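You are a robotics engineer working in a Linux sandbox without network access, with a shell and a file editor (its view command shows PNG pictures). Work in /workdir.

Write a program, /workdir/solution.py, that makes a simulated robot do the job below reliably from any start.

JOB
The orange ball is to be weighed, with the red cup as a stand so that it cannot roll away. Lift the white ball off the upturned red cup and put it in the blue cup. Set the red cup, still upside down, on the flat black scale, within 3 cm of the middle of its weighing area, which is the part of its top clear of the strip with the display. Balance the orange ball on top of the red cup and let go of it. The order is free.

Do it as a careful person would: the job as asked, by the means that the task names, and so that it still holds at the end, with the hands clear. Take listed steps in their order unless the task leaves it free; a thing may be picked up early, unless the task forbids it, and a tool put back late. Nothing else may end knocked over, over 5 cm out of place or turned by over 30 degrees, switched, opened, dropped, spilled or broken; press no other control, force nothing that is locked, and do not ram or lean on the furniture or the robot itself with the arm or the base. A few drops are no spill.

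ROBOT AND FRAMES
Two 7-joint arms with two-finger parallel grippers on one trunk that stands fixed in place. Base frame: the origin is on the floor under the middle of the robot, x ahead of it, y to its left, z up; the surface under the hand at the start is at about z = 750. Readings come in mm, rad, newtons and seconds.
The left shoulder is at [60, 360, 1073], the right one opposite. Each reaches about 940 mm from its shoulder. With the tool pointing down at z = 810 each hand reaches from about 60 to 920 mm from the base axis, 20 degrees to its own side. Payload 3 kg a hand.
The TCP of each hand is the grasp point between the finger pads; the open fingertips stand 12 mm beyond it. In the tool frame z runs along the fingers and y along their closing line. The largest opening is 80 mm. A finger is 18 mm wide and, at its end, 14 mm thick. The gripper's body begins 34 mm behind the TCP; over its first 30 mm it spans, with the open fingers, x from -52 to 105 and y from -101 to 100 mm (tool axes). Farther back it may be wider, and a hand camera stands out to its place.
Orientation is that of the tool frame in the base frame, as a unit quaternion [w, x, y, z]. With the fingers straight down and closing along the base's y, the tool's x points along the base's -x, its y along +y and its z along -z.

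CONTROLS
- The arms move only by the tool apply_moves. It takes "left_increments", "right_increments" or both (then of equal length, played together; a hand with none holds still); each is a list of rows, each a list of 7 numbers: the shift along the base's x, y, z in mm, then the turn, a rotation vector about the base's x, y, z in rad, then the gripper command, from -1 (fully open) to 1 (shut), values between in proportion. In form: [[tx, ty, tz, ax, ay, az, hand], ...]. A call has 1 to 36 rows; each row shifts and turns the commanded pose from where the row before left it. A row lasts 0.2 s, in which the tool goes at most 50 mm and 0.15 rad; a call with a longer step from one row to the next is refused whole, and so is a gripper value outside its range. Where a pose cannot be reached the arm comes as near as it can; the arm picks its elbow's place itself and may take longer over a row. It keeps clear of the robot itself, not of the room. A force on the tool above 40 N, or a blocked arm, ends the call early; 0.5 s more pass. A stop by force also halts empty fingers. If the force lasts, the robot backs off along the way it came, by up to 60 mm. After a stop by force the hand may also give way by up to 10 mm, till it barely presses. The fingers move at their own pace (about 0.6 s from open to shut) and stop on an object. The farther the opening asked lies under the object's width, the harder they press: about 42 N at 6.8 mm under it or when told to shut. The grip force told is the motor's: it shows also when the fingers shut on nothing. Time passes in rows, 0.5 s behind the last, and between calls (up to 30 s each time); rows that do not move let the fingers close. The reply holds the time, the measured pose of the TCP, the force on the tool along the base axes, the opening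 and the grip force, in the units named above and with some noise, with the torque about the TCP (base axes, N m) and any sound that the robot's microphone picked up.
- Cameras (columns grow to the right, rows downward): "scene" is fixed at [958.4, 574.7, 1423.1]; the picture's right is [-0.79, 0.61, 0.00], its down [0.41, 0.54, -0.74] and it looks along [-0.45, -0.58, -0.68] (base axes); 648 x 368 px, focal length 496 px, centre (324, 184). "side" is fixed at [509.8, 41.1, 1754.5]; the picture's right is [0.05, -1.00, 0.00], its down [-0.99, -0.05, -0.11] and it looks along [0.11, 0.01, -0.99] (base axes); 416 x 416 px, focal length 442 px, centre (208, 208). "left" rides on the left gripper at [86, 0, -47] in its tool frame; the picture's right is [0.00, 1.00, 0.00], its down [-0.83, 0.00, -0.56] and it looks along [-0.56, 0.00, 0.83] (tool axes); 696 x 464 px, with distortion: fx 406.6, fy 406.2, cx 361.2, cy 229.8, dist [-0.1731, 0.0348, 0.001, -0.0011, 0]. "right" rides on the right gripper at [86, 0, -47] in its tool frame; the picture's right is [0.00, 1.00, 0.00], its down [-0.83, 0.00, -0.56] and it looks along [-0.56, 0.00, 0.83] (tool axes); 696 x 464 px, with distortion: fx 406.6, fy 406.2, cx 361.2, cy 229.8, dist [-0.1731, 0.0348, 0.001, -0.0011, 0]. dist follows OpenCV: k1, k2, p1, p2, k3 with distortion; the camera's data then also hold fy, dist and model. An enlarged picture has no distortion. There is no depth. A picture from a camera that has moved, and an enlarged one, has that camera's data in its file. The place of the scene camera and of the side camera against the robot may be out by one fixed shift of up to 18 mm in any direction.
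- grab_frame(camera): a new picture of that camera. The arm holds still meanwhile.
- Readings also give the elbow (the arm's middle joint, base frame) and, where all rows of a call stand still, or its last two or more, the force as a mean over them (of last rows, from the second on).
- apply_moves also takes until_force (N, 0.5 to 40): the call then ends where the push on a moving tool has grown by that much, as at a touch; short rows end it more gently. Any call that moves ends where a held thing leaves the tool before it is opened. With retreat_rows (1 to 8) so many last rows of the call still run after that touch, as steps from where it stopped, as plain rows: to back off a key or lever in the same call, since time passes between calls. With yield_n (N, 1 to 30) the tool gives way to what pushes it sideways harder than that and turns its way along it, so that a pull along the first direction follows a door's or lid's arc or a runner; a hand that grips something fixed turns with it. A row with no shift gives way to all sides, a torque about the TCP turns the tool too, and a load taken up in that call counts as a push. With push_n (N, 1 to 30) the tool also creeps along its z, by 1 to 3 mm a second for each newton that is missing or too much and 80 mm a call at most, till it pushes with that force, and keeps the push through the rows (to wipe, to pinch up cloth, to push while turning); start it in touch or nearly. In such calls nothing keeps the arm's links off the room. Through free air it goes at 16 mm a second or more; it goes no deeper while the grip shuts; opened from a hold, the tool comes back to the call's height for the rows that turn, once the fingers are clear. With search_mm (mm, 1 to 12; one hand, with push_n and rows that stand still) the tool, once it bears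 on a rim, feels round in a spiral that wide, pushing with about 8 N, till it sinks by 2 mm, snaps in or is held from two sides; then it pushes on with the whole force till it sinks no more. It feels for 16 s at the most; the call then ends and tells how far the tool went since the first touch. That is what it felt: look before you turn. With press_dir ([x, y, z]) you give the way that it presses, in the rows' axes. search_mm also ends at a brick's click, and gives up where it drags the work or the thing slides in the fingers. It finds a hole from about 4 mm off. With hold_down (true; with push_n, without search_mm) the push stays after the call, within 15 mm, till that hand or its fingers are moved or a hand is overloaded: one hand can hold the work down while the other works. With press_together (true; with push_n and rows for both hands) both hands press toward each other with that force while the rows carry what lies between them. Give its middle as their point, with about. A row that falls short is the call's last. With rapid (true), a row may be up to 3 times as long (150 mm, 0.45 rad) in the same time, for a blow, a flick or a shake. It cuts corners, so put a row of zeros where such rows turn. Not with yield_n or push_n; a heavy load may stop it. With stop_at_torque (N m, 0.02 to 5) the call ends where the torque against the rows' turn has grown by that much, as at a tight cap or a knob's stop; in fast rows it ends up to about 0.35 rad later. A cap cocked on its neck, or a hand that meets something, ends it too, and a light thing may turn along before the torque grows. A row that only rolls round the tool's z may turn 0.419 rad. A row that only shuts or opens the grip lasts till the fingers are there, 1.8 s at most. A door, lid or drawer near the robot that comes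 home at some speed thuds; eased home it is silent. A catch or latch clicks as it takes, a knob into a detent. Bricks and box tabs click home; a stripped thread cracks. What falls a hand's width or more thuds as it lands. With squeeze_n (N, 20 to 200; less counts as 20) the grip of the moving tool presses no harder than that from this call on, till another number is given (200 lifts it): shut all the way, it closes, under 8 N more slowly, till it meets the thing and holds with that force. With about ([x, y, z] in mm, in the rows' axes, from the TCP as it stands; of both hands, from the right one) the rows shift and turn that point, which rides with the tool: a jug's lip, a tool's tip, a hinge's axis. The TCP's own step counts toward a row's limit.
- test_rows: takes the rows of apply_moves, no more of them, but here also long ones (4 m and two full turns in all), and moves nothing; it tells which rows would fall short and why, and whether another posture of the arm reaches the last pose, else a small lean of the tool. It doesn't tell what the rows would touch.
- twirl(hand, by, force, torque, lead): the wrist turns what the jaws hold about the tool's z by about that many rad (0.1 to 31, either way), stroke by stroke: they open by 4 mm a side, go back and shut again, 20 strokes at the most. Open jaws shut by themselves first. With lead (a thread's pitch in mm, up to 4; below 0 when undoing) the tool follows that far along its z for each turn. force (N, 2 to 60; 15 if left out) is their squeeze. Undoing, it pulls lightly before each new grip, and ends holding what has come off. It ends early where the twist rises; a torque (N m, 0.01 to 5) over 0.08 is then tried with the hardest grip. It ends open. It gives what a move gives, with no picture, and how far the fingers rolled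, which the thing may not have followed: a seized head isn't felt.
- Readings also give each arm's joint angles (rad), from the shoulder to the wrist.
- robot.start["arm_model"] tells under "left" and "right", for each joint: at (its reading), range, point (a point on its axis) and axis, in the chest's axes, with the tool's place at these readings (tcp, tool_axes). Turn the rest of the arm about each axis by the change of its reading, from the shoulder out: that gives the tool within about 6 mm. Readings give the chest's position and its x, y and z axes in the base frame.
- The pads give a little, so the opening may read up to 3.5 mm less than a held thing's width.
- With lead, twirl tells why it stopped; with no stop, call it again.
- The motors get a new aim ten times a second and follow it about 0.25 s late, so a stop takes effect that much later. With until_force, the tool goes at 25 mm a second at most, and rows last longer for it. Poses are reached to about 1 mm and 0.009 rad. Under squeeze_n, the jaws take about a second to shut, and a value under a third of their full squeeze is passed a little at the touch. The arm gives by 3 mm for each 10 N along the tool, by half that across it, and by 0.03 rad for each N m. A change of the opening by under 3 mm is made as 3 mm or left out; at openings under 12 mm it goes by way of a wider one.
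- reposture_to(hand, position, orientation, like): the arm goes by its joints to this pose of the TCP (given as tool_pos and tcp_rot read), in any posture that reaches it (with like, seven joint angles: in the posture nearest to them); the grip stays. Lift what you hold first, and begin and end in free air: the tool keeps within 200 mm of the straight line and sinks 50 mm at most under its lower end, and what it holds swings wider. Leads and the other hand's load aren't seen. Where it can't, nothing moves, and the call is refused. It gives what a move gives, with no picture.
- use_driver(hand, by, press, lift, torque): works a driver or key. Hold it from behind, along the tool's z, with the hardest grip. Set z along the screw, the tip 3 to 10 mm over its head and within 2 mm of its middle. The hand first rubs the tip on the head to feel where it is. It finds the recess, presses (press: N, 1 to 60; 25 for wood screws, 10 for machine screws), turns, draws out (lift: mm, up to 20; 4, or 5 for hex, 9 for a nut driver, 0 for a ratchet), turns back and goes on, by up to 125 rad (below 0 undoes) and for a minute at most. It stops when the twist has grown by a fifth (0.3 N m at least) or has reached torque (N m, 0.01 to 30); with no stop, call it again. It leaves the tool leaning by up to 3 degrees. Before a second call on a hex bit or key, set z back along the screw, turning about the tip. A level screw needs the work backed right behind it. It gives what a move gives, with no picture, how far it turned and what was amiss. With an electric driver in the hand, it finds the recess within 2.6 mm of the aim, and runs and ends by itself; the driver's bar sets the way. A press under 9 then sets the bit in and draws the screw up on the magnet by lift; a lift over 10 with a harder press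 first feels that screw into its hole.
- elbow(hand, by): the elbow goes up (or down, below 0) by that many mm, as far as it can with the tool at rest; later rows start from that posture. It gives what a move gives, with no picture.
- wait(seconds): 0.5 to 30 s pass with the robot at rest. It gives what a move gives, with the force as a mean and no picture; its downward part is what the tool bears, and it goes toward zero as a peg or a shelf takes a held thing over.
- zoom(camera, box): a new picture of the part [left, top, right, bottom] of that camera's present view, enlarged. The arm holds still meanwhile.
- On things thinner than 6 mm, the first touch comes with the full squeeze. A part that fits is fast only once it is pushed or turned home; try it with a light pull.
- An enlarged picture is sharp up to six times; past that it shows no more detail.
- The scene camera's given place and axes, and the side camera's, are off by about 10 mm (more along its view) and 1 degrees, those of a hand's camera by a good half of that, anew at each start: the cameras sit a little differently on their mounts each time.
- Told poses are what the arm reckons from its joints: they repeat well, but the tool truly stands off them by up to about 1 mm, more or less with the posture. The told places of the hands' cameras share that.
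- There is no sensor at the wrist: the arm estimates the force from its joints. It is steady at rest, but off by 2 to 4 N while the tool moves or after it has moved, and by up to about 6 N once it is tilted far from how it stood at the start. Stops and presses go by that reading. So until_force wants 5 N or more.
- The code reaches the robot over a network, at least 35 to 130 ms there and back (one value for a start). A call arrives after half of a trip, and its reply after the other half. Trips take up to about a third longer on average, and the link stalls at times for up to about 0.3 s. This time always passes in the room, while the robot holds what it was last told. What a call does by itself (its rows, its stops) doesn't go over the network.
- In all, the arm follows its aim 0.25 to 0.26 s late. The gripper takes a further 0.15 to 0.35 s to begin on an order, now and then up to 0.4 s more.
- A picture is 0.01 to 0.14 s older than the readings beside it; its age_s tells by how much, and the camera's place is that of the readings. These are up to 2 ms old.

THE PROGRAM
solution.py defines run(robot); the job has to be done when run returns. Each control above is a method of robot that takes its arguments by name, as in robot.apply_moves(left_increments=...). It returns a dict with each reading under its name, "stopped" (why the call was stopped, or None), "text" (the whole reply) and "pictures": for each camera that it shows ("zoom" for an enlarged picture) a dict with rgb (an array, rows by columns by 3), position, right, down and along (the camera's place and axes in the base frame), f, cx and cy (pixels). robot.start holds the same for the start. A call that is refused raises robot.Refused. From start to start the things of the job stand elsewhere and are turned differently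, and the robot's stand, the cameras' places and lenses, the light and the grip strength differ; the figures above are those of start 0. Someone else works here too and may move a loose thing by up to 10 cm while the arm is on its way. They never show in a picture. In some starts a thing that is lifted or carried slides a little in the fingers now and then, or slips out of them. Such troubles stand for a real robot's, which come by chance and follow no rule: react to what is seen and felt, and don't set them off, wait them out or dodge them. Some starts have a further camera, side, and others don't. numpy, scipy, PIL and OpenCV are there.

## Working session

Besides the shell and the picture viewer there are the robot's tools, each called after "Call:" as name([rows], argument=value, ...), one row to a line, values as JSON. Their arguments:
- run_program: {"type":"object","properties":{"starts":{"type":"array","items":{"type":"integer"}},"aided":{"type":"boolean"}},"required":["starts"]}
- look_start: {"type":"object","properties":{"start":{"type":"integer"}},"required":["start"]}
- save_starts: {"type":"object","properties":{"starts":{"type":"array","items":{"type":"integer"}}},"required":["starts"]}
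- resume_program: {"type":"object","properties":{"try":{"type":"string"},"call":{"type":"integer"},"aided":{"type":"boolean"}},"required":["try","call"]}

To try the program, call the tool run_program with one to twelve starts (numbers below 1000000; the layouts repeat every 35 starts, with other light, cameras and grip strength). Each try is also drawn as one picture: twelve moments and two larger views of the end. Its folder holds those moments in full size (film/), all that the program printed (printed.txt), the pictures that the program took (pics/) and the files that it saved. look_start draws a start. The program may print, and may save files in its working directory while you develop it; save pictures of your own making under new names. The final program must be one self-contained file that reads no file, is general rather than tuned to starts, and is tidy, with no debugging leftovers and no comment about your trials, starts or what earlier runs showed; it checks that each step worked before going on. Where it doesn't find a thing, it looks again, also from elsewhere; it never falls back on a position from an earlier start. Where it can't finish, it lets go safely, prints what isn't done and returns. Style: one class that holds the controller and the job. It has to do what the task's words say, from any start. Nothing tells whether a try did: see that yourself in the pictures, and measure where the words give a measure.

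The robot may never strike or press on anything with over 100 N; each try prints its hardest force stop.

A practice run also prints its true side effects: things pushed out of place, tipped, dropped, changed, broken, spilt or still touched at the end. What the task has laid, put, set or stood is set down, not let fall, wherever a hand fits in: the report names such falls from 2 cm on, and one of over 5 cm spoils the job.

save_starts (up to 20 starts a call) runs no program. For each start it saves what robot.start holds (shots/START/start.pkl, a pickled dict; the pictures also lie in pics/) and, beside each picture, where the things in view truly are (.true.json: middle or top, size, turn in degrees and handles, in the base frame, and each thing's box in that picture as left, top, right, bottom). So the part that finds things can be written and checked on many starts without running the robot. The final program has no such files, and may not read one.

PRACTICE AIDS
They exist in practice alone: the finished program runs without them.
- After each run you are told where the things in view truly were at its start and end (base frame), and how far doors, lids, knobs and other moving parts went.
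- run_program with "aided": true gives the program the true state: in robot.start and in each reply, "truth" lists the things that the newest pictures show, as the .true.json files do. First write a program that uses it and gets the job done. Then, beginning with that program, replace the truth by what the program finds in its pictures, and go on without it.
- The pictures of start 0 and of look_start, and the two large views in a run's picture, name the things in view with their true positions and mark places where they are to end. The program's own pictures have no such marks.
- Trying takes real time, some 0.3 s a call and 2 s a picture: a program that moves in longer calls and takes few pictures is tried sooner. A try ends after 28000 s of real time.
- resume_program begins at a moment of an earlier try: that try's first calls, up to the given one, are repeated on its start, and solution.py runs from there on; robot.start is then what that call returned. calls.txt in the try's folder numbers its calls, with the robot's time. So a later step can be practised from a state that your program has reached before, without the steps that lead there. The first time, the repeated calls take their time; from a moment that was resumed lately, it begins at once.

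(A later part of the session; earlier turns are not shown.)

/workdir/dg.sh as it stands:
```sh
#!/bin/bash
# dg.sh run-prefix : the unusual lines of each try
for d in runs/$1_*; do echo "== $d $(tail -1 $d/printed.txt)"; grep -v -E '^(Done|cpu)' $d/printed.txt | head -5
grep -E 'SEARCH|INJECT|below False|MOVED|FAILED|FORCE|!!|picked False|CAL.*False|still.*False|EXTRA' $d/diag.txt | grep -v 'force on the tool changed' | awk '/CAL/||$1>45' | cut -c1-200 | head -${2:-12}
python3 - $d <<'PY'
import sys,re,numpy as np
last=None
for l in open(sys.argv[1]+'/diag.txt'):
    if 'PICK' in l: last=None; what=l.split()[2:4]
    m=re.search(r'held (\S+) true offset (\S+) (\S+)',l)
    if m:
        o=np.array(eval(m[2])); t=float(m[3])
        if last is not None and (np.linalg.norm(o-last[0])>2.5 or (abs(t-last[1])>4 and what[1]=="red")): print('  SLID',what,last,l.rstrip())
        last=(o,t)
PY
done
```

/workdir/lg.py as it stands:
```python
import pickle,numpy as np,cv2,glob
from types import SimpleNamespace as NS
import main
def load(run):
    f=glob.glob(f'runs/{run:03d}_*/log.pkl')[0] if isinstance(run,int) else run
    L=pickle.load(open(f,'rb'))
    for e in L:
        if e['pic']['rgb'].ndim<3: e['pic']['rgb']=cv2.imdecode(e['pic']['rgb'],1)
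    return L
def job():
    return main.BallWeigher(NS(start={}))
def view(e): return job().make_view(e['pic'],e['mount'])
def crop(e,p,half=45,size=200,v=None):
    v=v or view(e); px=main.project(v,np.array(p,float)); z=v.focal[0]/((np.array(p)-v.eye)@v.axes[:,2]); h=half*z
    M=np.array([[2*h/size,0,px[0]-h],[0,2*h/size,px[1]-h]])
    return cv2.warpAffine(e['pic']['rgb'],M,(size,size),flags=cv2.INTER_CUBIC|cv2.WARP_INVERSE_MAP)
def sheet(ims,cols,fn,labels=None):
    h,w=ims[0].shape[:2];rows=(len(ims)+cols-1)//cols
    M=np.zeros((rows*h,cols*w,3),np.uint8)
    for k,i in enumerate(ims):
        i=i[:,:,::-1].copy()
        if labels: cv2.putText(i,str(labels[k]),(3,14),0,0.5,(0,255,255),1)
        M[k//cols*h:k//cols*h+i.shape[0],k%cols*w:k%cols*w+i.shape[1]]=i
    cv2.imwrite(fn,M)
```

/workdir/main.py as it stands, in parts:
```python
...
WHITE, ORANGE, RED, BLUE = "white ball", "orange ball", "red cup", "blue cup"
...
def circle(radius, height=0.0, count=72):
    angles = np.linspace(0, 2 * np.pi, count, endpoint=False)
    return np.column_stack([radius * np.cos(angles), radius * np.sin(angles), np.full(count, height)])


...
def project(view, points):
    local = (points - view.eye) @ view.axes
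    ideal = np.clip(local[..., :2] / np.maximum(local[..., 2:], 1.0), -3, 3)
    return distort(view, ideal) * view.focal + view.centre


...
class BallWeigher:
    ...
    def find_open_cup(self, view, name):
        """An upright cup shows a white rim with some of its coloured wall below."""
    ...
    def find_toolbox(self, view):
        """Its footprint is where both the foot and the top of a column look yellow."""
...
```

Call:
run_program(starts=[140,143,146,148,150,153,156,159], aided=true)

```text
start 140: the program ran to its end; ended at 309 s after 184 calls; force stops 0; side effects: none; picture: runs/010_start140/film.png
truly, at the start (base frame, mm): table tennis ball middle [687.0, 320.0, 816.0], turned -90.0 degrees; small plastic cup middle [722.0, 173.0, 772.0], turned -49.0 degrees; small plastic cup middle [687.0, 320.0, 774.0], turned -90.0 degrees; bench scale pan top [678.0, -210.0, 768.0], turned -90.0 degrees; table tennis ball middle [665.0, 55.0, 774.0], turned -90.0 degrees; upturned red cup top [687.0, 320.0, 796.0], turned -90.0 degrees; table tennis ball middle [648.0, -30.0, 774.0], turned -90.0 degrees; bench scale tare button middle [574.0, -265.0, 769.0], slid to -0.0 (shut 0.0, open 2.0); bench scale middle [660.0, -210.0, 759.0], turned -90.0 degrees; yellow link wire middle [681.0, 406.0, 755.0]; ball tray middle [660.0, 10.0, 764.0], turned -90.0 degrees; white return wire middle [689.0, 427.0, 754.0]; taped wire joint middle [641.0, 496.0, 755.0], turned -104.0 degrees; three-wire connector middle [749.0, 352.0, 753.0], turned -18.0 degrees; motor shaft middle [739.0, 452.0, 778.0], turned to -0.0 degrees (shut 0.0, open 360.0); small plastic cup middle [780.0, -40.0, 772.0], turned -90.0 degrees
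truly, at the end (base frame, mm): table tennis ball middle [723.0, 173.0, 772.0], turned -88.0 degrees; small plastic cup middle [723.0, 173.0, 772.0], turned -49.0 degrees; small plastic cup middle [677.0, -211.0, 790.0], turned -90.0 degrees; bench scale pan top [678.0, -210.0, 768.0], turned -90.0 degrees; table tennis ball middle [677.0, -210.0, 832.0], turned -30.0 degrees; upturned red cup top [677.0, -211.0, 812.0], turned -90.0 degrees; cleaning cloth middle [400.0, -418.0, 753.0], its own corners [[292.0, -327.0, 756.0], [307.0, -525.0, 754.0], [506.0, -509.0, 753.0], [491.0, -310.0, 753.0]], 100% lying open; battery tester slider middle [608.0, -441.0, 779.0], slid to -0.0 (shut 0.0, open 12.0); battery tester spring contact middle [608.0, -373.0, 775.0], slid to -0.0 (shut 0.0, open 4.0); bench scale tare button middle [574.0, -265.0, 769.0], slid to -0.0 (shut 0.0, open 2.0); battery tester middle [630.0, -410.0, 767.0], turned -90.0 degrees; barrel power jack middle [646.0, 529.0, 760.0], turned -124.0 degrees; yellow link wire middle [681.0, 406.0, 755.0]; white return wire middle [689.0, 427.0, 754.0]; bench scale middle [660.0, -210.0, 759.0], turned -90.0 degrees; stepper motor middle [748.0, 455.0, 762.0], turned -70.0 degrees
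truly, parts that move: bench scale tare button slides from 0 (shut) to 2 (open) mm: -0 at the start, -0 to -0 on the way, -0 at the end; motor shaft turns from 0 (shut) to 360 (open) degrees: -0 at the start, -0 to -0 on the way, -0 at the end; battery tester slider slides from 0 (shut) to 12 (open) mm: -0 at the start, -0 to -0 on the way, -0 at the end; tool box clasp turns from 0 (shut) to 80 (open) degrees: 0 at the start, 0 to 0 on the way, 0 at the end; tool box handle turns from 0 (shut) to 90 (open) degrees: -0 at the start, -0 to -0 on the way, -0 at the end; tool box lid turns from 0 (shut) to 100 (open) degrees: -0 at the start, -0 to -0 on the way, -0 at the end; second left parts cabinet drawer slides from 0 (shut) to 125 (open) mm: 0 at the start, 0 to 0 on the way, 0 at the end; third left parts cabinet drawer slides from 0 (shut) to 125 (open) mm: 0 at the start, 0 to 0 on the way, 0 at the end
Done: the white ball in the blue cup
Done: the red cup upside down in the middle of the scale
Done: the orange ball on top of the red cup
cpu 24 pics 54

start 143: the program ran to its end; ended at 281 s after 169 calls; force stops 0; side effects: none; picture: runs/010_start143/film.png
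truly, at the start (base frame, mm): table tennis ball middle [637.0, 270.0, 816.0], turned -90.0 degrees; small plastic cup middle [594.0, 112.0, 772.0], turned 117.0 degrees; small plastic cup middle [637.0, 270.0, 774.0], turned -90.0 degrees; bench scale pan top [628.0, -260.0, 768.0], turned -90.0 degrees; table tennis ball middle [615.0, 5.0, 774.0], turned -90.0 degrees; upturned red cup top [637.0, 270.0, 796.0], turned -90.0 degrees; bench scale middle [610.0, -260.0, 759.0], turned -90.0 degrees; table tennis ball middle [598.0, -80.0, 774.0], turned -90.0 degrees; bench scale tare button middle [524.0, -315.0, 769.0], slid to -0.0 (shut 0.0, open 2.0); top left parts cabinet drawer middle [887.0, -240.0, 998.0], slid to 0.0 (shut 0.0, open 125.0); second left parts cabinet drawer middle [887.0, -240.0, 925.0], slid to 0.0 (shut 0.0, open 125.0); small plastic cup middle [730.0, -90.0, 772.0], turned -90.0 degrees; ball tray middle [610.0, -40.0, 764.0], turned -90.0 degrees; top second parts cabinet drawer middle [887.0, -337.0, 998.0], slid to 0.0 (shut 0.0, open 125.0); tool box clasp middle [791.0, -41.0, 825.0], turned to 0.0 degrees (shut 0.0, open 80.0); second second parts cabinet drawer middle [887.0, -337.0, 925.0], slid to 0.0 (shut 0.0, open 125.0)
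truly, at the end (base frame, mm): table tennis ball middle [594.0, 112.0, 771.0], turned -90.0 degrees; small plastic cup middle [594.0, 112.0, 772.0], turned 117.0 degrees; small plastic cup middle [625.0, -262.0, 790.0], turned -89.0 degrees; bench scale pan top [628.0, -260.0, 768.0], turned -90.0 degrees; table tennis ball middle [626.0, -262.0, 832.0], turned -150.0 degrees; upturned red cup top [625.0, -262.0, 812.0], turned -89.0 degrees; cleaning cloth middle [350.0, -468.0, 753.0], its own corners [[242.0, -377.0, 756.0], [257.0, -575.0, 754.0], [456.0, -559.0, 753.0], [441.0, -360.0, 753.0]], 100% lying open; battery tester spring contact middle [558.0, -423.0, 775.0], slid to -0.0 (shut 0.0, open 4.0); bench scale tare button middle [524.0, -315.0, 769.0], slid to -0.0 (shut 0.0, open 2.0); battery tester slider middle [558.0, -491.0, 779.0], slid to -0.0 (shut 0.0, open 12.0); battery tester middle [580.0, -460.0, 767.0], turned -90.0 degrees; barrel power plug middle [570.0, 497.0, 761.0], turned -124.0 degrees; taped wire joint middle [591.0, 446.0, 755.0], turned -104.0 degrees; barrel power jack middle [596.0, 479.0, 760.0], turned -124.0 degrees; yellow link wire middle [631.0, 356.0, 755.0]; white return wire middle [639.0, 377.0, 754.0]
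truly, parts that move: bench scale tare button slides from 0 (shut) to 2 (open) mm: -0 at the start, -0 to -0 on the way, -0 at the end; top left parts cabinet drawer slides from 0 (shut) to 125 (open) mm: 0 at the start, 0 to 0 on the way, 0 at the end; second left parts cabinet drawer slides from 0 (shut) to 125 (open) mm: 0 at the start, 0 to 0 on the way, 0 at the end; top second parts cabinet drawer slides from 0 (shut) to 125 (open) mm: 0 at the start, 0 to 0 on the way, 0 at the end; tool box clasp turns from 0 (shut) to 80 (open) degrees: 0 at the start, 0 to 0 on the way, 0 at the end; second second parts cabinet drawer slides from 0 (shut) to 125 (open) mm: 0 at the start, 0 to 0 on the way, 0 at the end; battery tester spring contact slides from 0 (shut) to 4 (open) mm: -0 at the start, -0 to -0 on the way, -0 at the end; battery tester slider slides from 0 (shut) to 12 (open) mm: -0 at the start, -0 to -0 on the way, -0 at the end
injected slip of red cup [471,16,840]
The red cup has left the fingers.
Done: the white ball in the blue cup
Done: the red cup upside down in the middle of the scale
Done: the orange ball on top of the red cup
cpu 23 pics 51

start 146: the program ran to its end; ended at 533 s after 293 calls; force stops 0; side effects: none; picture: runs/010_start146/film.png
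truly, at the start (base frame, mm): table tennis ball middle [637.0, 270.0, 816.0], turned -90.0 degrees; small plastic cup middle [507.0, -57.0, 772.0], turned 68.0 degrees; small plastic cup middle [637.0, 270.0, 774.0], turned -90.0 degrees; bench scale pan top [628.0, -260.0, 768.0], turned -90.0 degrees; table tennis ball middle [615.0, 5.0, 774.0], turned -90.0 degrees; upturned red cup top [637.0, 270.0, 796.0], turned -90.0 degrees; top left parts cabinet drawer middle [887.0, -240.0, 998.0], slid to 0.0 (shut 0.0, open 125.0); top second parts cabinet drawer middle [887.0, -337.0, 998.0], slid to 0.0 (shut 0.0, open 125.0); aa battery middle [889.0, -338.0, 988.0], turned 0.0 degrees; second left parts cabinet drawer middle [887.0, -240.0, 925.0], slid to 0.0 (shut 0.0, open 125.0); safety glasses middle [932.0, -239.0, 1293.0], turned -82.0 degrees; second second parts cabinet drawer middle [887.0, -337.0, 925.0], slid to 0.0 (shut 0.0, open 125.0); washer middle [888.0, -337.0, 909.0], turned 0.0 degrees; yellow link wire middle [631.0, 356.0, 755.0]; top third parts cabinet drawer middle [887.0, -434.0, 998.0], slid to 0.0 (shut 0.0, open 125.0); third left parts cabinet drawer middle [887.0, -240.0, 852.0], slid to 0.0 (shut 0.0, open 125.0)
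truly, at the end (base frame, mm): table tennis ball middle [511.0, -49.0, 773.0], turned -80.0 degrees; small plastic cup middle [511.0, -49.0, 772.0], turned 67.0 degrees; small plastic cup middle [627.0, -261.0, 790.0], turned -90.0 degrees; bench scale pan top [628.0, -260.0, 768.0], turned -90.0 degrees; table tennis ball middle [626.0, 15.0, 774.0], turned -89.0 degrees; upturned red cup top [627.0, -261.0, 812.0], turned -90.0 degrees; cleaning cloth middle [350.0, -468.0, 753.0], its own corners [[242.0, -377.0, 756.0], [257.0, -575.0, 754.0], [456.0, -559.0, 753.0], [441.0, -360.0, 753.0]], 100% lying open; battery tester spring contact middle [558.0, -423.0, 775.0], slid to -0.0 (shut 0.0, open 4.0); bench scale tare button middle [524.0, -315.0, 769.0], slid to -0.0 (shut 0.0, open 2.0); battery tester slider middle [558.0, -491.0, 779.0], slid to -0.0 (shut 0.0, open 12.0); battery tester middle [580.0, -460.0, 767.0], turned -90.0 degrees; barrel power plug middle [570.0, 497.0, 761.0], turned -124.0 degrees; taped wire joint middle [591.0, 446.0, 755.0], turned -104.0 degrees; barrel power jack middle [596.0, 479.0, 760.0], turned -124.0 degrees; yellow link wire middle [631.0, 356.0, 755.0]; white return wire middle [639.0, 377.0, 754.0]
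truly, parts that move: top left parts cabinet drawer slides from 0 (shut) to 125 (open) mm: 0 at the start, 0 to 0 on the way, 0 at the end; top second parts cabinet drawer slides from 0 (shut) to 125 (open) mm: 0 at the start, 0 to 0 on the way, 0 at the end; second left parts cabinet drawer slides from 0 (shut) to 125 (open) mm: 0 at the start, 0 to 0 on the way, 0 at the end; second second parts cabinet drawer slides from 0 (shut) to 125 (open) mm: 0 at the start, 0 to 0 on the way, 0 at the end; top third parts cabinet drawer slides from 0 (shut) to 125 (open) mm: 0 at the start, 0 to 0 on the way, 0 at the end; third left parts cabinet drawer slides from 0 (shut) to 125 (open) mm: 0 at the start, 0 to 0 on the way, 0 at the end; bench scale tare button slides from 0 (shut) to 2 (open) mm: -0 at the start, -0 to -0 on the way, -0 at the end; battery tester slider slides from 0 (shut) to 12 (open) mm: -0 at the start, -0 to -0 on the way, -0 at the end
injected slip of white ball [507,-56,864]
The white ball has left the fingers.
Stopping: too many attempts have failed.
Done: the white ball in the blue cup
Done: the red cup upside down in the middle of the scale
NOT done: the orange ball on top of the red cup
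cpu 38 pics 74

start 148: the program ran to its end; ended at 365 s after 217 calls; force stops 0; side effects: none; picture: runs/010_start148/film.png
truly, at the start (base frame, mm): table tennis ball middle [687.0, 270.0, 816.0], turned -90.0 degrees; small plastic cup middle [770.0, 25.0, 772.0], turned -149.0 degrees; small plastic cup middle [687.0, 270.0, 774.0], turned -90.0 degrees; bench scale pan top [678.0, -260.0, 768.0], turned -90.0 degrees; table tennis ball middle [665.0, 5.0, 774.0], turned -90.0 degrees; upturned red cup top [687.0, 270.0, 796.0], turned -90.0 degrees; bench scale middle [660.0, -260.0, 759.0], turned -90.0 degrees; bench scale tare button middle [574.0, -315.0, 769.0], slid to -0.0 (shut 0.0, open 2.0); top left parts cabinet drawer middle [937.0, -240.0, 998.0], slid to 0.0 (shut 0.0, open 125.0); table tennis ball middle [648.0, -80.0, 774.0], turned -90.0 degrees; yellow link wire middle [681.0, 356.0, 755.0]; white return wire middle [689.0, 377.0, 754.0]; second left parts cabinet drawer middle [937.0, -240.0, 925.0], slid to 0.0 (shut 0.0, open 125.0); taped wire joint middle [641.0, 446.0, 755.0], turned -104.0 degrees; top second parts cabinet drawer middle [937.0, -337.0, 998.0], slid to 0.0 (shut 0.0, open 125.0); aa battery middle [939.0, -338.0, 988.0], turned 0.0 degrees
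truly, at the end (base frame, mm): table tennis ball middle [770.0, 25.0, 773.0], turned -88.0 degrees; small plastic cup middle [770.0, 25.0, 772.0], turned -149.0 degrees; small plastic cup middle [677.0, -261.0, 790.0], turned -88.0 degrees; bench scale pan top [678.0, -260.0, 768.0], turned -90.0 degrees; table tennis ball middle [677.0, -261.0, 832.0], turned -29.0 degrees; upturned red cup top [677.0, -261.0, 812.0], turned -88.0 degrees; cleaning cloth middle [400.0, -468.0, 753.0], its own corners [[292.0, -377.0, 756.0], [307.0, -576.0, 754.0], [506.0, -559.0, 753.0], [491.0, -360.0, 753.0]], 100% lying open; bench scale tare button middle [574.0, -315.0, 769.0], slid to -0.0 (shut 0.0, open 2.0); battery tester spring contact middle [608.0, -423.0, 775.0], slid to -0.0 (shut 0.0, open 4.0); battery tester slider middle [608.0, -491.0, 779.0], slid to -0.0 (shut 0.0, open 12.0); battery tester middle [630.0, -460.0, 767.0], turned -90.0 degrees; yellow link wire middle [681.0, 356.0, 755.0]; bench scale middle [660.0, -260.0, 759.0], turned -90.0 degrees; white return wire middle [689.0, 377.0, 754.0]; stepper motor middle [748.0, 405.0, 762.0], turned -70.0 degrees; red feed wire middle [756.0, 428.0, 762.0]
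truly, parts that move: bench scale tare button slides from 0 (shut) to 2 (open) mm: -0 at the start, -0 to -0 on the way, -0 at the end; top left parts cabinet drawer slides from 0 (shut) to 125 (open) mm: 0 at the start, 0 to 0 on the way, 0 at the end; second left parts cabinet drawer slides from 0 (shut) to 125 (open) mm: 0 at the start, 0 to 0 on the way, 0 at the end; top second parts cabinet drawer slides from 0 (shut) to 125 (open) mm: 0 at the start, 0 to 0 on the way, 0 at the end; battery tester spring contact slides from 0 (shut) to 4 (open) mm: -0 at the start, -0 to -0 on the way, -0 at the end; battery tester slider slides from 0 (shut) to 12 (open) mm: -0 at the start, -0 to -0 on the way, -0 at the end; motor shaft turns from 0 (shut) to 360 (open) degrees: -0 at the start, -0 to -0 on the way, -0 at the end; tool box clasp turns from 0 (shut) to 80 (open) degrees: 0 at the start, 0 to 0 on the way, 0 at the end
injected slip of red cup [569,-79,826]
The red cup has left the fingers.
Done: the white ball in the blue cup
Done: the red cup upside down in the middle of the scale
Done: the orange ball on top of the red cup
cpu 27 pics 62

start 150: the program ran to its end; ended at 303 s after 187 calls; force stops 0; side effects: none; picture: runs/010_start150/film.png
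truly, at the start (base frame, mm): table tennis ball middle [637.0, 320.0, 816.0], turned -90.0 degrees; small plastic cup middle [672.0, 173.0, 772.0], turned -35.0 degrees; small plastic cup middle [637.0, 320.0, 774.0], turned -90.0 degrees; bench scale pan top [628.0, -210.0, 768.0], turned -90.0 degrees; table tennis ball middle [615.0, 55.0, 774.0], turned -90.0 degrees; upturned red cup top [637.0, 320.0, 796.0], turned -90.0 degrees; yellow link wire middle [631.0, 406.0, 755.0]; taped wire joint middle [591.0, 496.0, 755.0], turned -104.0 degrees; white return wire middle [639.0, 427.0, 754.0]; spare wire connector middle [593.0, 511.0, 753.0], turned -148.0 degrees; barrel power jack middle [596.0, 529.0, 760.0], turned -124.0 degrees; barrel power plug middle [570.0, 547.0, 761.0], turned -124.0 degrees; motor shaft middle [689.0, 452.0, 778.0], turned to -0.0 degrees (shut 0.0, open 360.0); red spare wire middle [630.0, 534.0, 759.0]; brown extension wire middle [635.0, 531.0, 760.0]; orange extension wire middle [634.0, 533.0, 760.0]
truly, at the end (base frame, mm): table tennis ball middle [672.0, 173.0, 771.0], turned -90.0 degrees; small plastic cup middle [672.0, 173.0, 772.0], turned -35.0 degrees; small plastic cup middle [626.0, -209.0, 790.0], turned -90.0 degrees; bench scale pan top [628.0, -210.0, 768.0], turned -90.0 degrees; table tennis ball middle [626.0, -209.0, 832.0], turned -126.0 degrees; upturned red cup top [626.0, -209.0, 812.0], turned -90.0 degrees; cleaning cloth middle [350.0, -418.0, 753.0], its own corners [[242.0, -327.0, 756.0], [257.0, -525.0, 754.0], [456.0, -509.0, 753.0], [441.0, -310.0, 753.0]], 100% lying open; battery tester slider middle [558.0, -441.0, 779.0], slid to -0.0 (shut 0.0, open 12.0); battery tester spring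 contact middle [558.0, -373.0, 775.0], slid to -0.0 (shut 0.0, open 4.0); bench scale tare button middle [524.0, -265.0, 769.0], slid to -0.0 (shut 0.0, open 2.0); battery tester middle [580.0, -410.0, 767.0], turned -90.0 degrees; barrel power jack middle [596.0, 529.0, 760.0], turned -124.0 degrees; yellow link wire middle [631.0, 406.0, 755.0]; white return wire middle [639.0, 427.0, 754.0]; motor shaft middle [689.0, 452.0, 778.0], turned to -0.0 degrees (shut 0.0, open 360.0); bench scale middle [610.0, -210.0, 759.0], turned -90.0 degrees
truly, parts that move: motor shaft turns from 0 (shut) to 360 (open) degrees: -0 at the start, -0 to -0 on the way, -0 at the end; battery tester slider slides from 0 (shut) to 12 (open) mm: -0 at the start, -0 to -0 on the way, -0 at the end; bench scale tare button slides from 0 (shut) to 2 (open) mm: -0 at the start, -0 to -0 on the way, -0 at the end; tool box clasp turns from 0 (shut) to 80 (open) degrees: 0 at the start, 0 to 0 on the way, 0 at the end; tool box handle turns from 0 (shut) to 90 (open) degrees: -0 at the start, -0 to -0 on the way, -0 at the end; tool box lid turns from 0 (shut) to 100 (open) degrees: -0 at the start, -0 to -0 on the way, -0 at the end; second left parts cabinet drawer slides from 0 (shut) to 125 (open) mm: 0 at the start, 0 to 0 on the way, 0 at the end; third left parts cabinet drawer slides from 0 (shut) to 125 (open) mm: 0 at the start, 0 to 0 on the way, 0 at the end
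injected slip of orange ball [622,-86,857]
The orange ball has left the fingers.
Done: the white ball in the blue cup
Done: the red cup upside down in the middle of the scale
Done: the orange ball on top of the red cup
cpu 25 pics 55

start 153: the program ran to its end; ended at 247 s after 168 calls; force stops 0; side effects: none; picture: runs/010_start153/film.png
truly, at the start (base frame, mm): table tennis ball middle [637.0, 270.0, 816.0], turned -90.0 degrees; small plastic cup middle [606.0, 108.0, 772.0], turned -139.0 degrees; small plastic cup middle [637.0, 270.0, 774.0], turned -90.0 degrees; bench scale pan top [628.0, -260.0, 768.0], turned -90.0 degrees; table tennis ball middle [615.0, 5.0, 774.0], turned -90.0 degrees; upturned red cup top [637.0, 270.0, 796.0], turned -90.0 degrees; table tennis ball middle [598.0, -80.0, 774.0], turned -90.0 degrees; ball tray middle [610.0, -40.0, 764.0], turned -90.0 degrees; bench scale middle [610.0, -260.0, 759.0], turned -90.0 degrees; bench scale tare button middle [524.0, -315.0, 769.0], slid to -0.0 (shut 0.0, open 2.0); yellow link wire middle [631.0, 356.0, 755.0]; small plastic cup middle [730.0, -90.0, 772.0], turned -90.0 degrees; white return wire middle [639.0, 377.0, 754.0]; taped wire joint middle [591.0, 446.0, 755.0], turned -104.0 degrees; spare wire connector middle [593.0, 461.0, 753.0], turned -148.0 degrees; tool box clasp middle [791.0, -41.0, 825.0], turned to 0.0 degrees (shut 0.0, open 80.0)
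truly, at the end (base frame, mm): table tennis ball middle [606.0, 108.0, 772.0], turned -88.0 degrees; small plastic cup middle [606.0, 108.0, 772.0], turned -139.0 degrees; small plastic cup middle [627.0, -259.0, 790.0], turned -90.0 degrees; bench scale pan top [628.0, -260.0, 768.0], turned -90.0 degrees; table tennis ball middle [628.0, -259.0, 832.0], turned -29.0 degrees; upturned red cup top [627.0, -259.0, 812.0], turned -90.0 degrees; cleaning cloth middle [350.0, -468.0, 753.0], its own corners [[242.0, -377.0, 756.0], [257.0, -575.0, 754.0], [456.0, -559.0, 753.0], [441.0, -360.0, 753.0]], 100% lying open; battery tester spring contact middle [558.0, -423.0, 775.0], slid to -0.0 (shut 0.0, open 4.0); bench scale tare button middle [524.0, -315.0, 769.0], slid to -0.0 (shut 0.0, open 2.0); battery tester slider middle [558.0, -491.0, 779.0], slid to -0.0 (shut 0.0, open 12.0); battery tester middle [580.0, -460.0, 767.0], turned -90.0 degrees; barrel power plug middle [570.0, 497.0, 761.0], turned -124.0 degrees; taped wire joint middle [591.0, 446.0, 755.0], turned -104.0 degrees; barrel power jack middle [596.0, 479.0, 760.0], turned -124.0 degrees; yellow link wire middle [631.0, 356.0, 755.0]; red spare wire middle [630.0, 484.0, 759.0]
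truly, parts that move: bench scale tare button slides from 0 (shut) to 2 (open) mm: -0 at the start, -0 to -0 on the way, -0 at the end; tool box clasp turns from 0 (shut) to 80 (open) degrees: 0 at the start, 0 to 0 on the way, 0 at the end; battery tester slider slides from 0 (shut) to 12 (open) mm: -0 at the start, -0 to -0 on the way, -0 at the end; motor shaft turns from 0 (shut) to 360 (open) degrees: -0 at the start, -0 to -0 on the way, -0 at the end; tool box handle turns from 0 (shut) to 90 (open) degrees: -0 at the start, -0 to -0 on the way, -0 at the end; tool box lid turns from 0 (shut) to 100 (open) degrees: -0 at the start, -0 to -0 on the way, -0 at the end; second left parts cabinet drawer slides from 0 (shut) to 125 (open) mm: 0 at the start, 0 to 0 on the way, 0 at the end; third left parts cabinet drawer slides from 0 (shut) to 125 (open) mm: 0 at the start, 0 to 0 on the way, 0 at the end
injected slip of red cup [638,270,840]
The red cup has left the fingers.
Done: the white ball in the blue cup
Done: the red cup upside down in the middle of the scale
Done: the orange ball on top of the red cup
cpu 20 pics 51

start 156: the program ran to its end; ended at 331 s after 200 calls; force stops 0; side effects: none; picture: runs/010_start156/film.png
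truly, at the start (base frame, mm): table tennis ball middle [687.0, 320.0, 816.0], turned -90.0 degrees; small plastic cup middle [843.0, 164.0, 772.0], turned -147.0 degrees; small plastic cup middle [687.0, 320.0, 774.0], turned -90.0 degrees; bench scale pan top [678.0, -210.0, 768.0], turned -90.0 degrees; table tennis ball middle [665.0, 55.0, 774.0], turned -90.0 degrees; upturned red cup top [687.0, 320.0, 796.0], turned -90.0 degrees; table tennis ball middle [648.0, -30.0, 774.0], turned -90.0 degrees; bench scale middle [660.0, -210.0, 759.0], turned -90.0 degrees; bench scale tare button middle [574.0, -265.0, 769.0], slid to -0.0 (shut 0.0, open 2.0); ball tray middle [660.0, 10.0, 764.0], turned -90.0 degrees; small plastic cup middle [780.0, -40.0, 772.0], turned -90.0 degrees; top left parts cabinet drawer middle [937.0, -189.0, 998.0], slid to 0.0 (shut 0.0, open 125.0); tool box clasp middle [841.0, 9.0, 825.0], turned to 0.0 degrees (shut 0.0, open 80.0); second left parts cabinet drawer middle [937.0, -189.0, 925.0], slid to 0.0 (shut 0.0, open 125.0); motor power cord middle [613.0, 742.0, 758.0]; top second parts cabinet drawer middle [937.0, -286.0, 998.0], slid to 0.0 (shut 0.0, open 125.0)
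truly, at the end (base frame, mm): table tennis ball middle [843.0, 164.0, 772.0], turned -117.0 degrees; small plastic cup middle [843.0, 164.0, 772.0], turned -147.0 degrees; small plastic cup middle [678.0, -211.0, 790.0], turned -90.0 degrees; bench scale pan top [678.0, -210.0, 768.0], turned -90.0 degrees; table tennis ball middle [678.0, -211.0, 832.0], turned -30.0 degrees; upturned red cup top [678.0, -211.0, 812.0], turned -90.0 degrees; cleaning cloth middle [400.0, -418.0, 753.0], its own corners [[292.0, -327.0, 756.0], [307.0, -525.0, 754.0], [506.0, -509.0, 753.0], [491.0, -310.0, 753.0]], 100% lying open; battery tester slider middle [608.0, -441.0, 779.0], slid to -0.0 (shut 0.0, open 12.0); battery tester spring contact middle [608.0, -373.0, 775.0], slid to -0.0 (shut 0.0, open 4.0); bench scale tare button middle [574.0, -265.0, 769.0], slid to -0.0 (shut 0.0, open 2.0); battery tester middle [630.0, -410.0, 767.0], turned -90.0 degrees; barrel power plug middle [620.0, 547.0, 761.0], turned -124.0 degrees; taped wire joint middle [641.0, 496.0, 755.0], turned -104.0 degrees; barrel power jack middle [646.0, 529.0, 760.0], turned -124.0 degrees; yellow link wire middle [681.0, 406.0, 755.0]; white return wire middle [689.0, 427.0, 754.0]
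truly, parts that move: bench scale tare button slides from 0 (shut) to 2 (open) mm: -0 at the start, -0 to -0 on the way, -0 at the end; top left parts cabinet drawer slides from 0 (shut) to 125 (open) mm: 0 at the start, 0 to 0 on the way, 0 at the end; tool box clasp turns from 0 (shut) to 80 (open) degrees: 0 at the start, 0 to 0 on the way, 0 at the end; second left parts cabinet drawer slides from 0 (shut) to 125 (open) mm: 0 at the start, 0 to 0 on the way, 0 at the end; top second parts cabinet drawer slides from 0 (shut) to 125 (open) mm: 0 at the start, 0 to 0 on the way, 0 at the end; battery tester slider slides from 0 (shut) to 12 (open) mm: -0 at the start, -0 to -0 on the way, -0 at the end; motor shaft turns from 0 (shut) to 360 (open) degrees: -0 at the start, -0 to -0 on the way, -0 at the end; tool box handle turns from 0 (shut) to 90 (open) degrees: -0 at the start, -0 to -0 on the way, -0 at the end
injected slip of orange ball [677,-212,860]
The orange ball has left the fingers.
Done: the white ball in the blue cup
Done: the red cup upside down in the middle of the scale
Done: the orange ball on top of the red cup
cpu 24 pics 59

start 159: the program ran to its end; ended at 240 s after 159 calls; force stops 0; side effects: none; picture: runs/010_start159/film.png
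truly, at the start (base frame, mm): table tennis ball middle [637.0, 320.0, 816.0], turned -90.0 degrees; small plastic cup middle [760.0, 170.0, 772.0], turned -38.0 degrees; small plastic cup middle [637.0, 320.0, 774.0], turned -90.0 degrees; bench scale pan top [628.0, -210.0, 768.0], turned -90.0 degrees; table tennis ball middle [615.0, 55.0, 774.0], turned -90.0 degrees; upturned red cup top [637.0, 320.0, 796.0], turned -90.0 degrees; bench scale middle [610.0, -210.0, 759.0], turned -90.0 degrees; top left parts cabinet drawer middle [887.0, -189.0, 998.0], slid to 0.0 (shut 0.0, open 125.0); second left parts cabinet drawer middle [887.0, -189.0, 925.0], slid to 0.0 (shut 0.0, open 125.0); bench scale tare button middle [524.0, -265.0, 769.0], slid to -0.0 (shut 0.0, open 2.0); table tennis ball middle [598.0, -30.0, 774.0], turned -90.0 degrees; second second parts cabinet drawer middle [887.0, -286.0, 925.0], slid to 0.0 (shut 0.0, open 125.0); washer middle [889.0, -287.0, 909.0], turned 0.0 degrees; small plastic cup middle [730.0, -40.0, 772.0], turned -90.0 degrees; third left parts cabinet drawer middle [887.0, -189.0, 852.0], slid to 0.0 (shut 0.0, open 125.0); battery tester spring contact middle [558.0, -373.0, 775.0], slid to -0.0 (shut 0.0, open 4.0)
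truly, at the end (base frame, mm): table tennis ball middle [760.0, 170.0, 771.0], turned -105.0 degrees; small plastic cup middle [760.0, 170.0, 772.0], turned -38.0 degrees; small plastic cup middle [626.0, -210.0, 790.0], turned -90.0 degrees; bench scale pan top [628.0, -210.0, 768.0], turned -90.0 degrees; table tennis ball middle [626.0, -210.0, 832.0], turned -29.0 degrees; upturned red cup top [626.0, -210.0, 812.0], turned -90.0 degrees; cleaning cloth middle [350.0, -418.0, 753.0], its own corners [[242.0, -327.0, 756.0], [257.0, -525.0, 754.0], [456.0, -509.0, 753.0], [441.0, -310.0, 753.0]], 100% lying open; battery tester slider middle [558.0, -441.0, 779.0], slid to -0.0 (shut 0.0, open 12.0); battery tester spring contact middle [558.0, -373.0, 775.0], slid to -0.0 (shut 0.0, open 4.0); bench scale tare button middle [524.0, -265.0, 769.0], slid to -0.0 (shut 0.0, open 2.0); battery tester middle [580.0, -410.0, 767.0], turned -90.0 degrees; yellow link wire middle [631.0, 406.0, 755.0]; white return wire middle [639.0, 427.0, 754.0]; bench scale middle [610.0, -210.0, 759.0], turned -90.0 degrees; stepper motor middle [698.0, 455.0, 762.0], turned -70.0 degrees; battery middle [705.0, -416.0, 757.0], turned 89.0 degrees
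truly, parts that move: top left parts cabinet drawer slides from 0 (shut) to 125 (open) mm: 0 at the start, 0 to 0 on the way, 0 at the end; second left parts cabinet drawer slides from 0 (shut) to 125 (open) mm: 0 at the start, 0 to 0 on the way, 0 at the end; bench scale tare button slides from 0 (shut) to 2 (open) mm: -0 at the start, -0 to -0 on the way, -0 at the end; second second parts cabinet drawer slides from 0 (shut) to 125 (open) mm: 0 at the start, 0 to 0 on the way, 0 at the end; third left parts cabinet drawer slides from 0 (shut) to 125 (open) mm: 0 at the start, 0 to 0 on the way, 0 at the end; battery tester spring contact slides from 0 (shut) to 4 (open) mm: -0 at the start, -0 to -0 on the way, -0 at the end; battery tester slider slides from 0 (shut) to 12 (open) mm: -0 at the start, -0 to -0 on the way, -0 at the end; motor shaft turns from 0 (shut) to 360 (open) degrees: -0 at the start, -0 to -0 on the way, -0 at the end
injected slip of orange ball [627,-208,887]
The orange ball has left the fingers.
Done: the white ball in the blue cup
Done: the red cup upside down in the middle of the scale
Done: the orange ball on top of the red cup
cpu 21 pics 50
```

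```bash
cd /workdir; ./dg.sh 010 8 | grep -v -E '^(injected|The )' | cut -c1-170; grep -h below runs/010*/diag.txt; awk '$1>215 && $1<300' runs/010_start146/diag.txt | cut -c1-200 | head -30;  grep -A9 INJECTED runs/010_start146/diag.txt | cut -c1-150
```

```text
== runs/010_start140 cpu 24 pics 54
 194.0 picked False 49.2 0.1
 222.4 picked False 49.2 0.0
 249.8 picked False 49.2 0.0
== runs/010_start143 cpu 23 pics 51
 115.4   INJECTED SLIP red cup [471,16,840]
 115.4   TRAVEL FAILED left [459.8,-0.3,830.7] [471.2,16.3,840.5]
 127.9   MOVED red cup [471,16,770] -> [497,57,749]
 194.5 picked False 51.8 0.0
 222.1 picked False 51.8 0.0
  SLID ['right', 'red'] (array([0.9, 0.2, 2.6]), 180.0)  150.6     held [498,57,832] true offset [0.3,0.6,5.2] 180 38.1
== runs/010_start146 cpu 38 pics 74
Stopping: too many attempts have failed.
NOT done: the orange ball on top of the red cup
  85.2   INJECTED SLIP white ball [507,-56,864]
  85.2   TRAVEL FAILED left [507.6,-56.7,863.8] [507.4,-56.2,864.4]
 202.8 picked False 49.8 0.1
 229.6 picked False 49.8 0.1
 256.4 picked False 49.8 0.1
 283.2 picked False 49.8 0.1
 310.0 picked False 49.8 0.1
 336.8 picked False 49.8 0.0
== runs/010_start148 cpu 27 pics 62
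 149.4   INJECTED SLIP red cup [569,-79,826]
 149.4   TRAVEL FAILED right [677.4,-259.5,849.2] [568.9,-78.9,826.2]
 152.8   MOVED red cup [569,-79,770] -> [538,-30,752]
 212.9 picked False 49.9 0.0
 241.1 picked False 49.9 0.0
 269.8 picked False 49.9 0.0
 298.1 picked False 49.9 0.1
  SLID ['left', 'red'] (array([-1.4,  0.1,  6.8]), 179.0)  113.2     held [519,-0,806] true offset [-1.6,0.1,9.5] 180 37.0
== runs/010_start150 cpu 25 pics 55
 193.3 picked False 50.0 0.0
 220.2 picked False 50.0 0.2
 255.1   INJECTED SLIP orange ball [622,-86,857]
 255.1   TRAVEL FAILED right [627.1,-207.2,885.1] [621.9,-86.5,857.1]
 258.0   MOVED orange ball [622,-86,770] -> [641,-6,775]
== runs/010_start153 cpu 20 pics 51
  79.4 look#23 r [498,-259,1036] sse[3.7,1.2,0.0] bce[445,-472,1]!![1051,-364,751] gc obe[4.6,1.2,2.6] gb
  79.4   MOVED blue cup [608,109,749] -> [1051,-364,751]
  84.2   MOVED blue cup [1051,-364,751] -> [608,108,748]
 101.0   INJECTED SLIP red cup [638,270,840]
 101.0   TRAVEL FAILED left [460.2,0.0,831.4] [638.1,270.3,839.6]
 147.5 look#34 r [502,-261,1036] sse[0.4,-0.1,0.0] rce[3.8,1.1,4.1] bce[444,-473,0]!![1050,-365,750] gc obe[4.7,1.6,2.0] gb
 147.5   MOVED blue cup [608,108,748] -> [1050,-365,750]
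 195.8   MOVED blue cup [1050,-365,750] -> [608,109,748]
== runs/010_start156 cpu 24 pics 59
 194.9 picked False 49.6 0.0
 222.0 picked False 49.6 0.0
 249.0 picked False 49.6 0.0
 288.4   INJECTED SLIP orange ball [677,-212,860]
 289.8   MOVED orange ball [677,-212,770] -> [675,-210,834]
== runs/010_start159 cpu 21 pics 50
 199.8   INJECTED SLIP orange ball [627,-208,887]
 199.8   TRAVEL FAILED right [627.4,-207.9,886.2] [627.2,-208.2,886.9]
 200.9   MOVED orange ball [627,-208,770] -> [630,-197,832]
 154.2 below True 382 [0.25,0.35,0.38,0.39]
 155.4 below True 379 [0.27,0.35,0.37,0.38]
 164.9 below True 399 [0.25,0.35,0.36,0.38]
 172.8 below True 377 [0.26,0.35,0.37,0.39]
 154.8 below True 385 [0.26,0.37,0.39,0.40]
 175.9 below True 366 [0.24,0.33,0.35,0.36]
 156.7 below True 371 [0.25,0.35,0.37,0.38]
 147.8 below True 360 [0.25,0.35,0.37,0.39]
 222.4 look#39 r [615,6,826] obe[-0.3,0.5,0.1] gb
 227.8 lower right [615.7,6.5,772.1] short 18.1 [1.5, -0.3, 1.3] plan [-0,0] [0,12,15]
 229.6 picked False 49.8 0.1
 233.2 look#40 r [565,-260,938] sse[1.7,-1.2,0.0] rce[-1.4,0.5,0.5] gc gb
 233.2 HOLDS orange ball False
 239.7 look#41 l [556,6,943] rce[-2.7,1.6,0.9] gc obe[-0.1,-0.6,-1.0] gb
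 239.7 PICK right orange ball [616.9,6.4,773.0]
 249.3 look#42 r [617,7,826] obe[0.2,0.7,-0.0] gb
 254.6 lower right [617.2,7.7,772.0] short 18.3 [1.6, -0.9, 0.7] plan [-0,0] [-0,12,16]
 256.4 picked False 49.8 0.1
 260.1 look#43 r [565,-260,938] sse[-0.9,-1.2,0.0] rce[-1.5,0.6,0.5] gc gb
 260.1 HOLDS orange ball False
 266.6 look#44 l [557,8,943] gc obe[-0.4,-0.7,-1.0] gb
 266.6 PICK right orange ball [617.6,7.3,773.0]
 276.1 look#45 r [618,7,826] obe[-0.3,0.4,-0.0] gb
 281.4 lower right [617.7,8.4,772.0] short 18.3 [0.1, -0.6, 0.9] plan [-0,0] [-0,12,16]
 283.2 picked False 49.8 0.1
 286.8 look#46 r [566,-261,937] sse[2.4,0.4,0.0] rce[-1.7,0.5,1.0] gc gb
 286.8 HOLDS orange ball False
 293.3 look#47 l [558,8,943] rce[-2.3,1.2,0.6] gc obe[-0.1,-0.9,-1.0] gb
 293.3 PICK right orange ball [617.9,7.1,773.0]
  85.2   INJECTED SLIP white ball [507,-56,864]
  85.2   TRAVEL FAILED left [507.6,-56.7,863.8] [507.4,-56.2,864.4]
  85.2 put False
  92.4 look#20 r [448,-57,918] bce[1.0,0.6,-0.8] obe[0.3,0.2,-0.3] gb wbe[1.0,0.6,-1.8]
  92.4 HOLDS white ball True
  95.0 look#21 r [498,-260,1035] sse[-1.9,-0.6,0.0] bce[0.8,2.3,-1.9] gc obe[1.0,1.7,-1.5] gb wbe[0.8,2.3,-2.9]
  99.8 look#22 l [576,269,922] rce[-1.4,-1.1,0.8]
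  99.8 HOLDS red cup False
  99.8 look#23 l [576,269,922] rce[-1.7,-1.1,0.8]
  99.8 PICK left red cup [635.3,268.9,752.8]
```

```bash
cd /workdir && python3 -c "
from lg import *
from main import *
L=load('runs/010_start153/log.pkl'); e=L[23]; v=view(e); im=e['pic']['rgb'].copy()
p=project(v,np.array([1051,-364,751.])+circle(25,45)); 
for q in p: cv2.circle(im,tuple(q.astype(int).tolist()),1,(255,0,255),-1)
j=job(); print(j.find_open_cup(v,BLUE))
sheet([im,L[14]['pic']['rgb']],2,'my/a.png')
import glob
for f in sorted(glob.glob('runs/010*/log.pkl')):
    L=load(f); j=job(); off=[np.array(t['top']) for e in L for t in e['truth'] if t['name']=='bench scale pan'][0]-[678,-210,768]; o=''
    k=[i for i,e in enumerate(L) if not e['places'] and i>0][0]
    for e in L[k:k+4]:
        j.find_toolbox(view(e)); c=j.toolbox_cells-off[:2]
        o+=f' {c.min(0)} {c.max(0)}' if len(c) else ' none'
    print(f[5:17],o)
"
```

```text
[1051.13976087 -364.25882161  750.78520905]
010_start140  [848. -96.] [980.  96.] [848. -96.] [1004.  108.] [ 844. -100.] [1004.  108.] [ 844. -104.] [1004.  112.]
010_start143  [846. -94.] [1010.  102.] [846. -94.] [1014.  106.] [846. -94.] [1014.  106.] [ 846. -110.] [1014.  106.]
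010_start146  [842. -98.] [1014.  110.] [842. -98.] [1014.  110.] [842. -98.] [1014.  110.] [ 842. -114.] [1014.  110.]
010_start148  [844. -94.] [996. 106.] [844. -94.] [1012.  106.] [844. -94.] [1012.  110.] [ 844. -114.] [1012.  110.]
010_start150  [846. -92.] [1014.   88.] [846. -92.] [1014.  104.] [ 846. -100.] [1014.  108.] [ 846. -108.] [1014.  108.]
010_start153  [846. -98.] [1022.  106.] [846. -98.] [1022.  106.] [846. -98.] [1022.  106.] [ 846. -106.] [1022.  106.]
010_start156  [844. -92.] [1008.   76.] [844. -92.] [1008.  104.] [ 844. -112.] [1008.  104.] [ 844. -112.] [1008.  104.]
010_start159  [842. -92.] [1010.   84.] [842. -92.] [1010.  104.] [ 842. -108.] [1010.  104.] [ 842. -112.] [1010.  104.]
```

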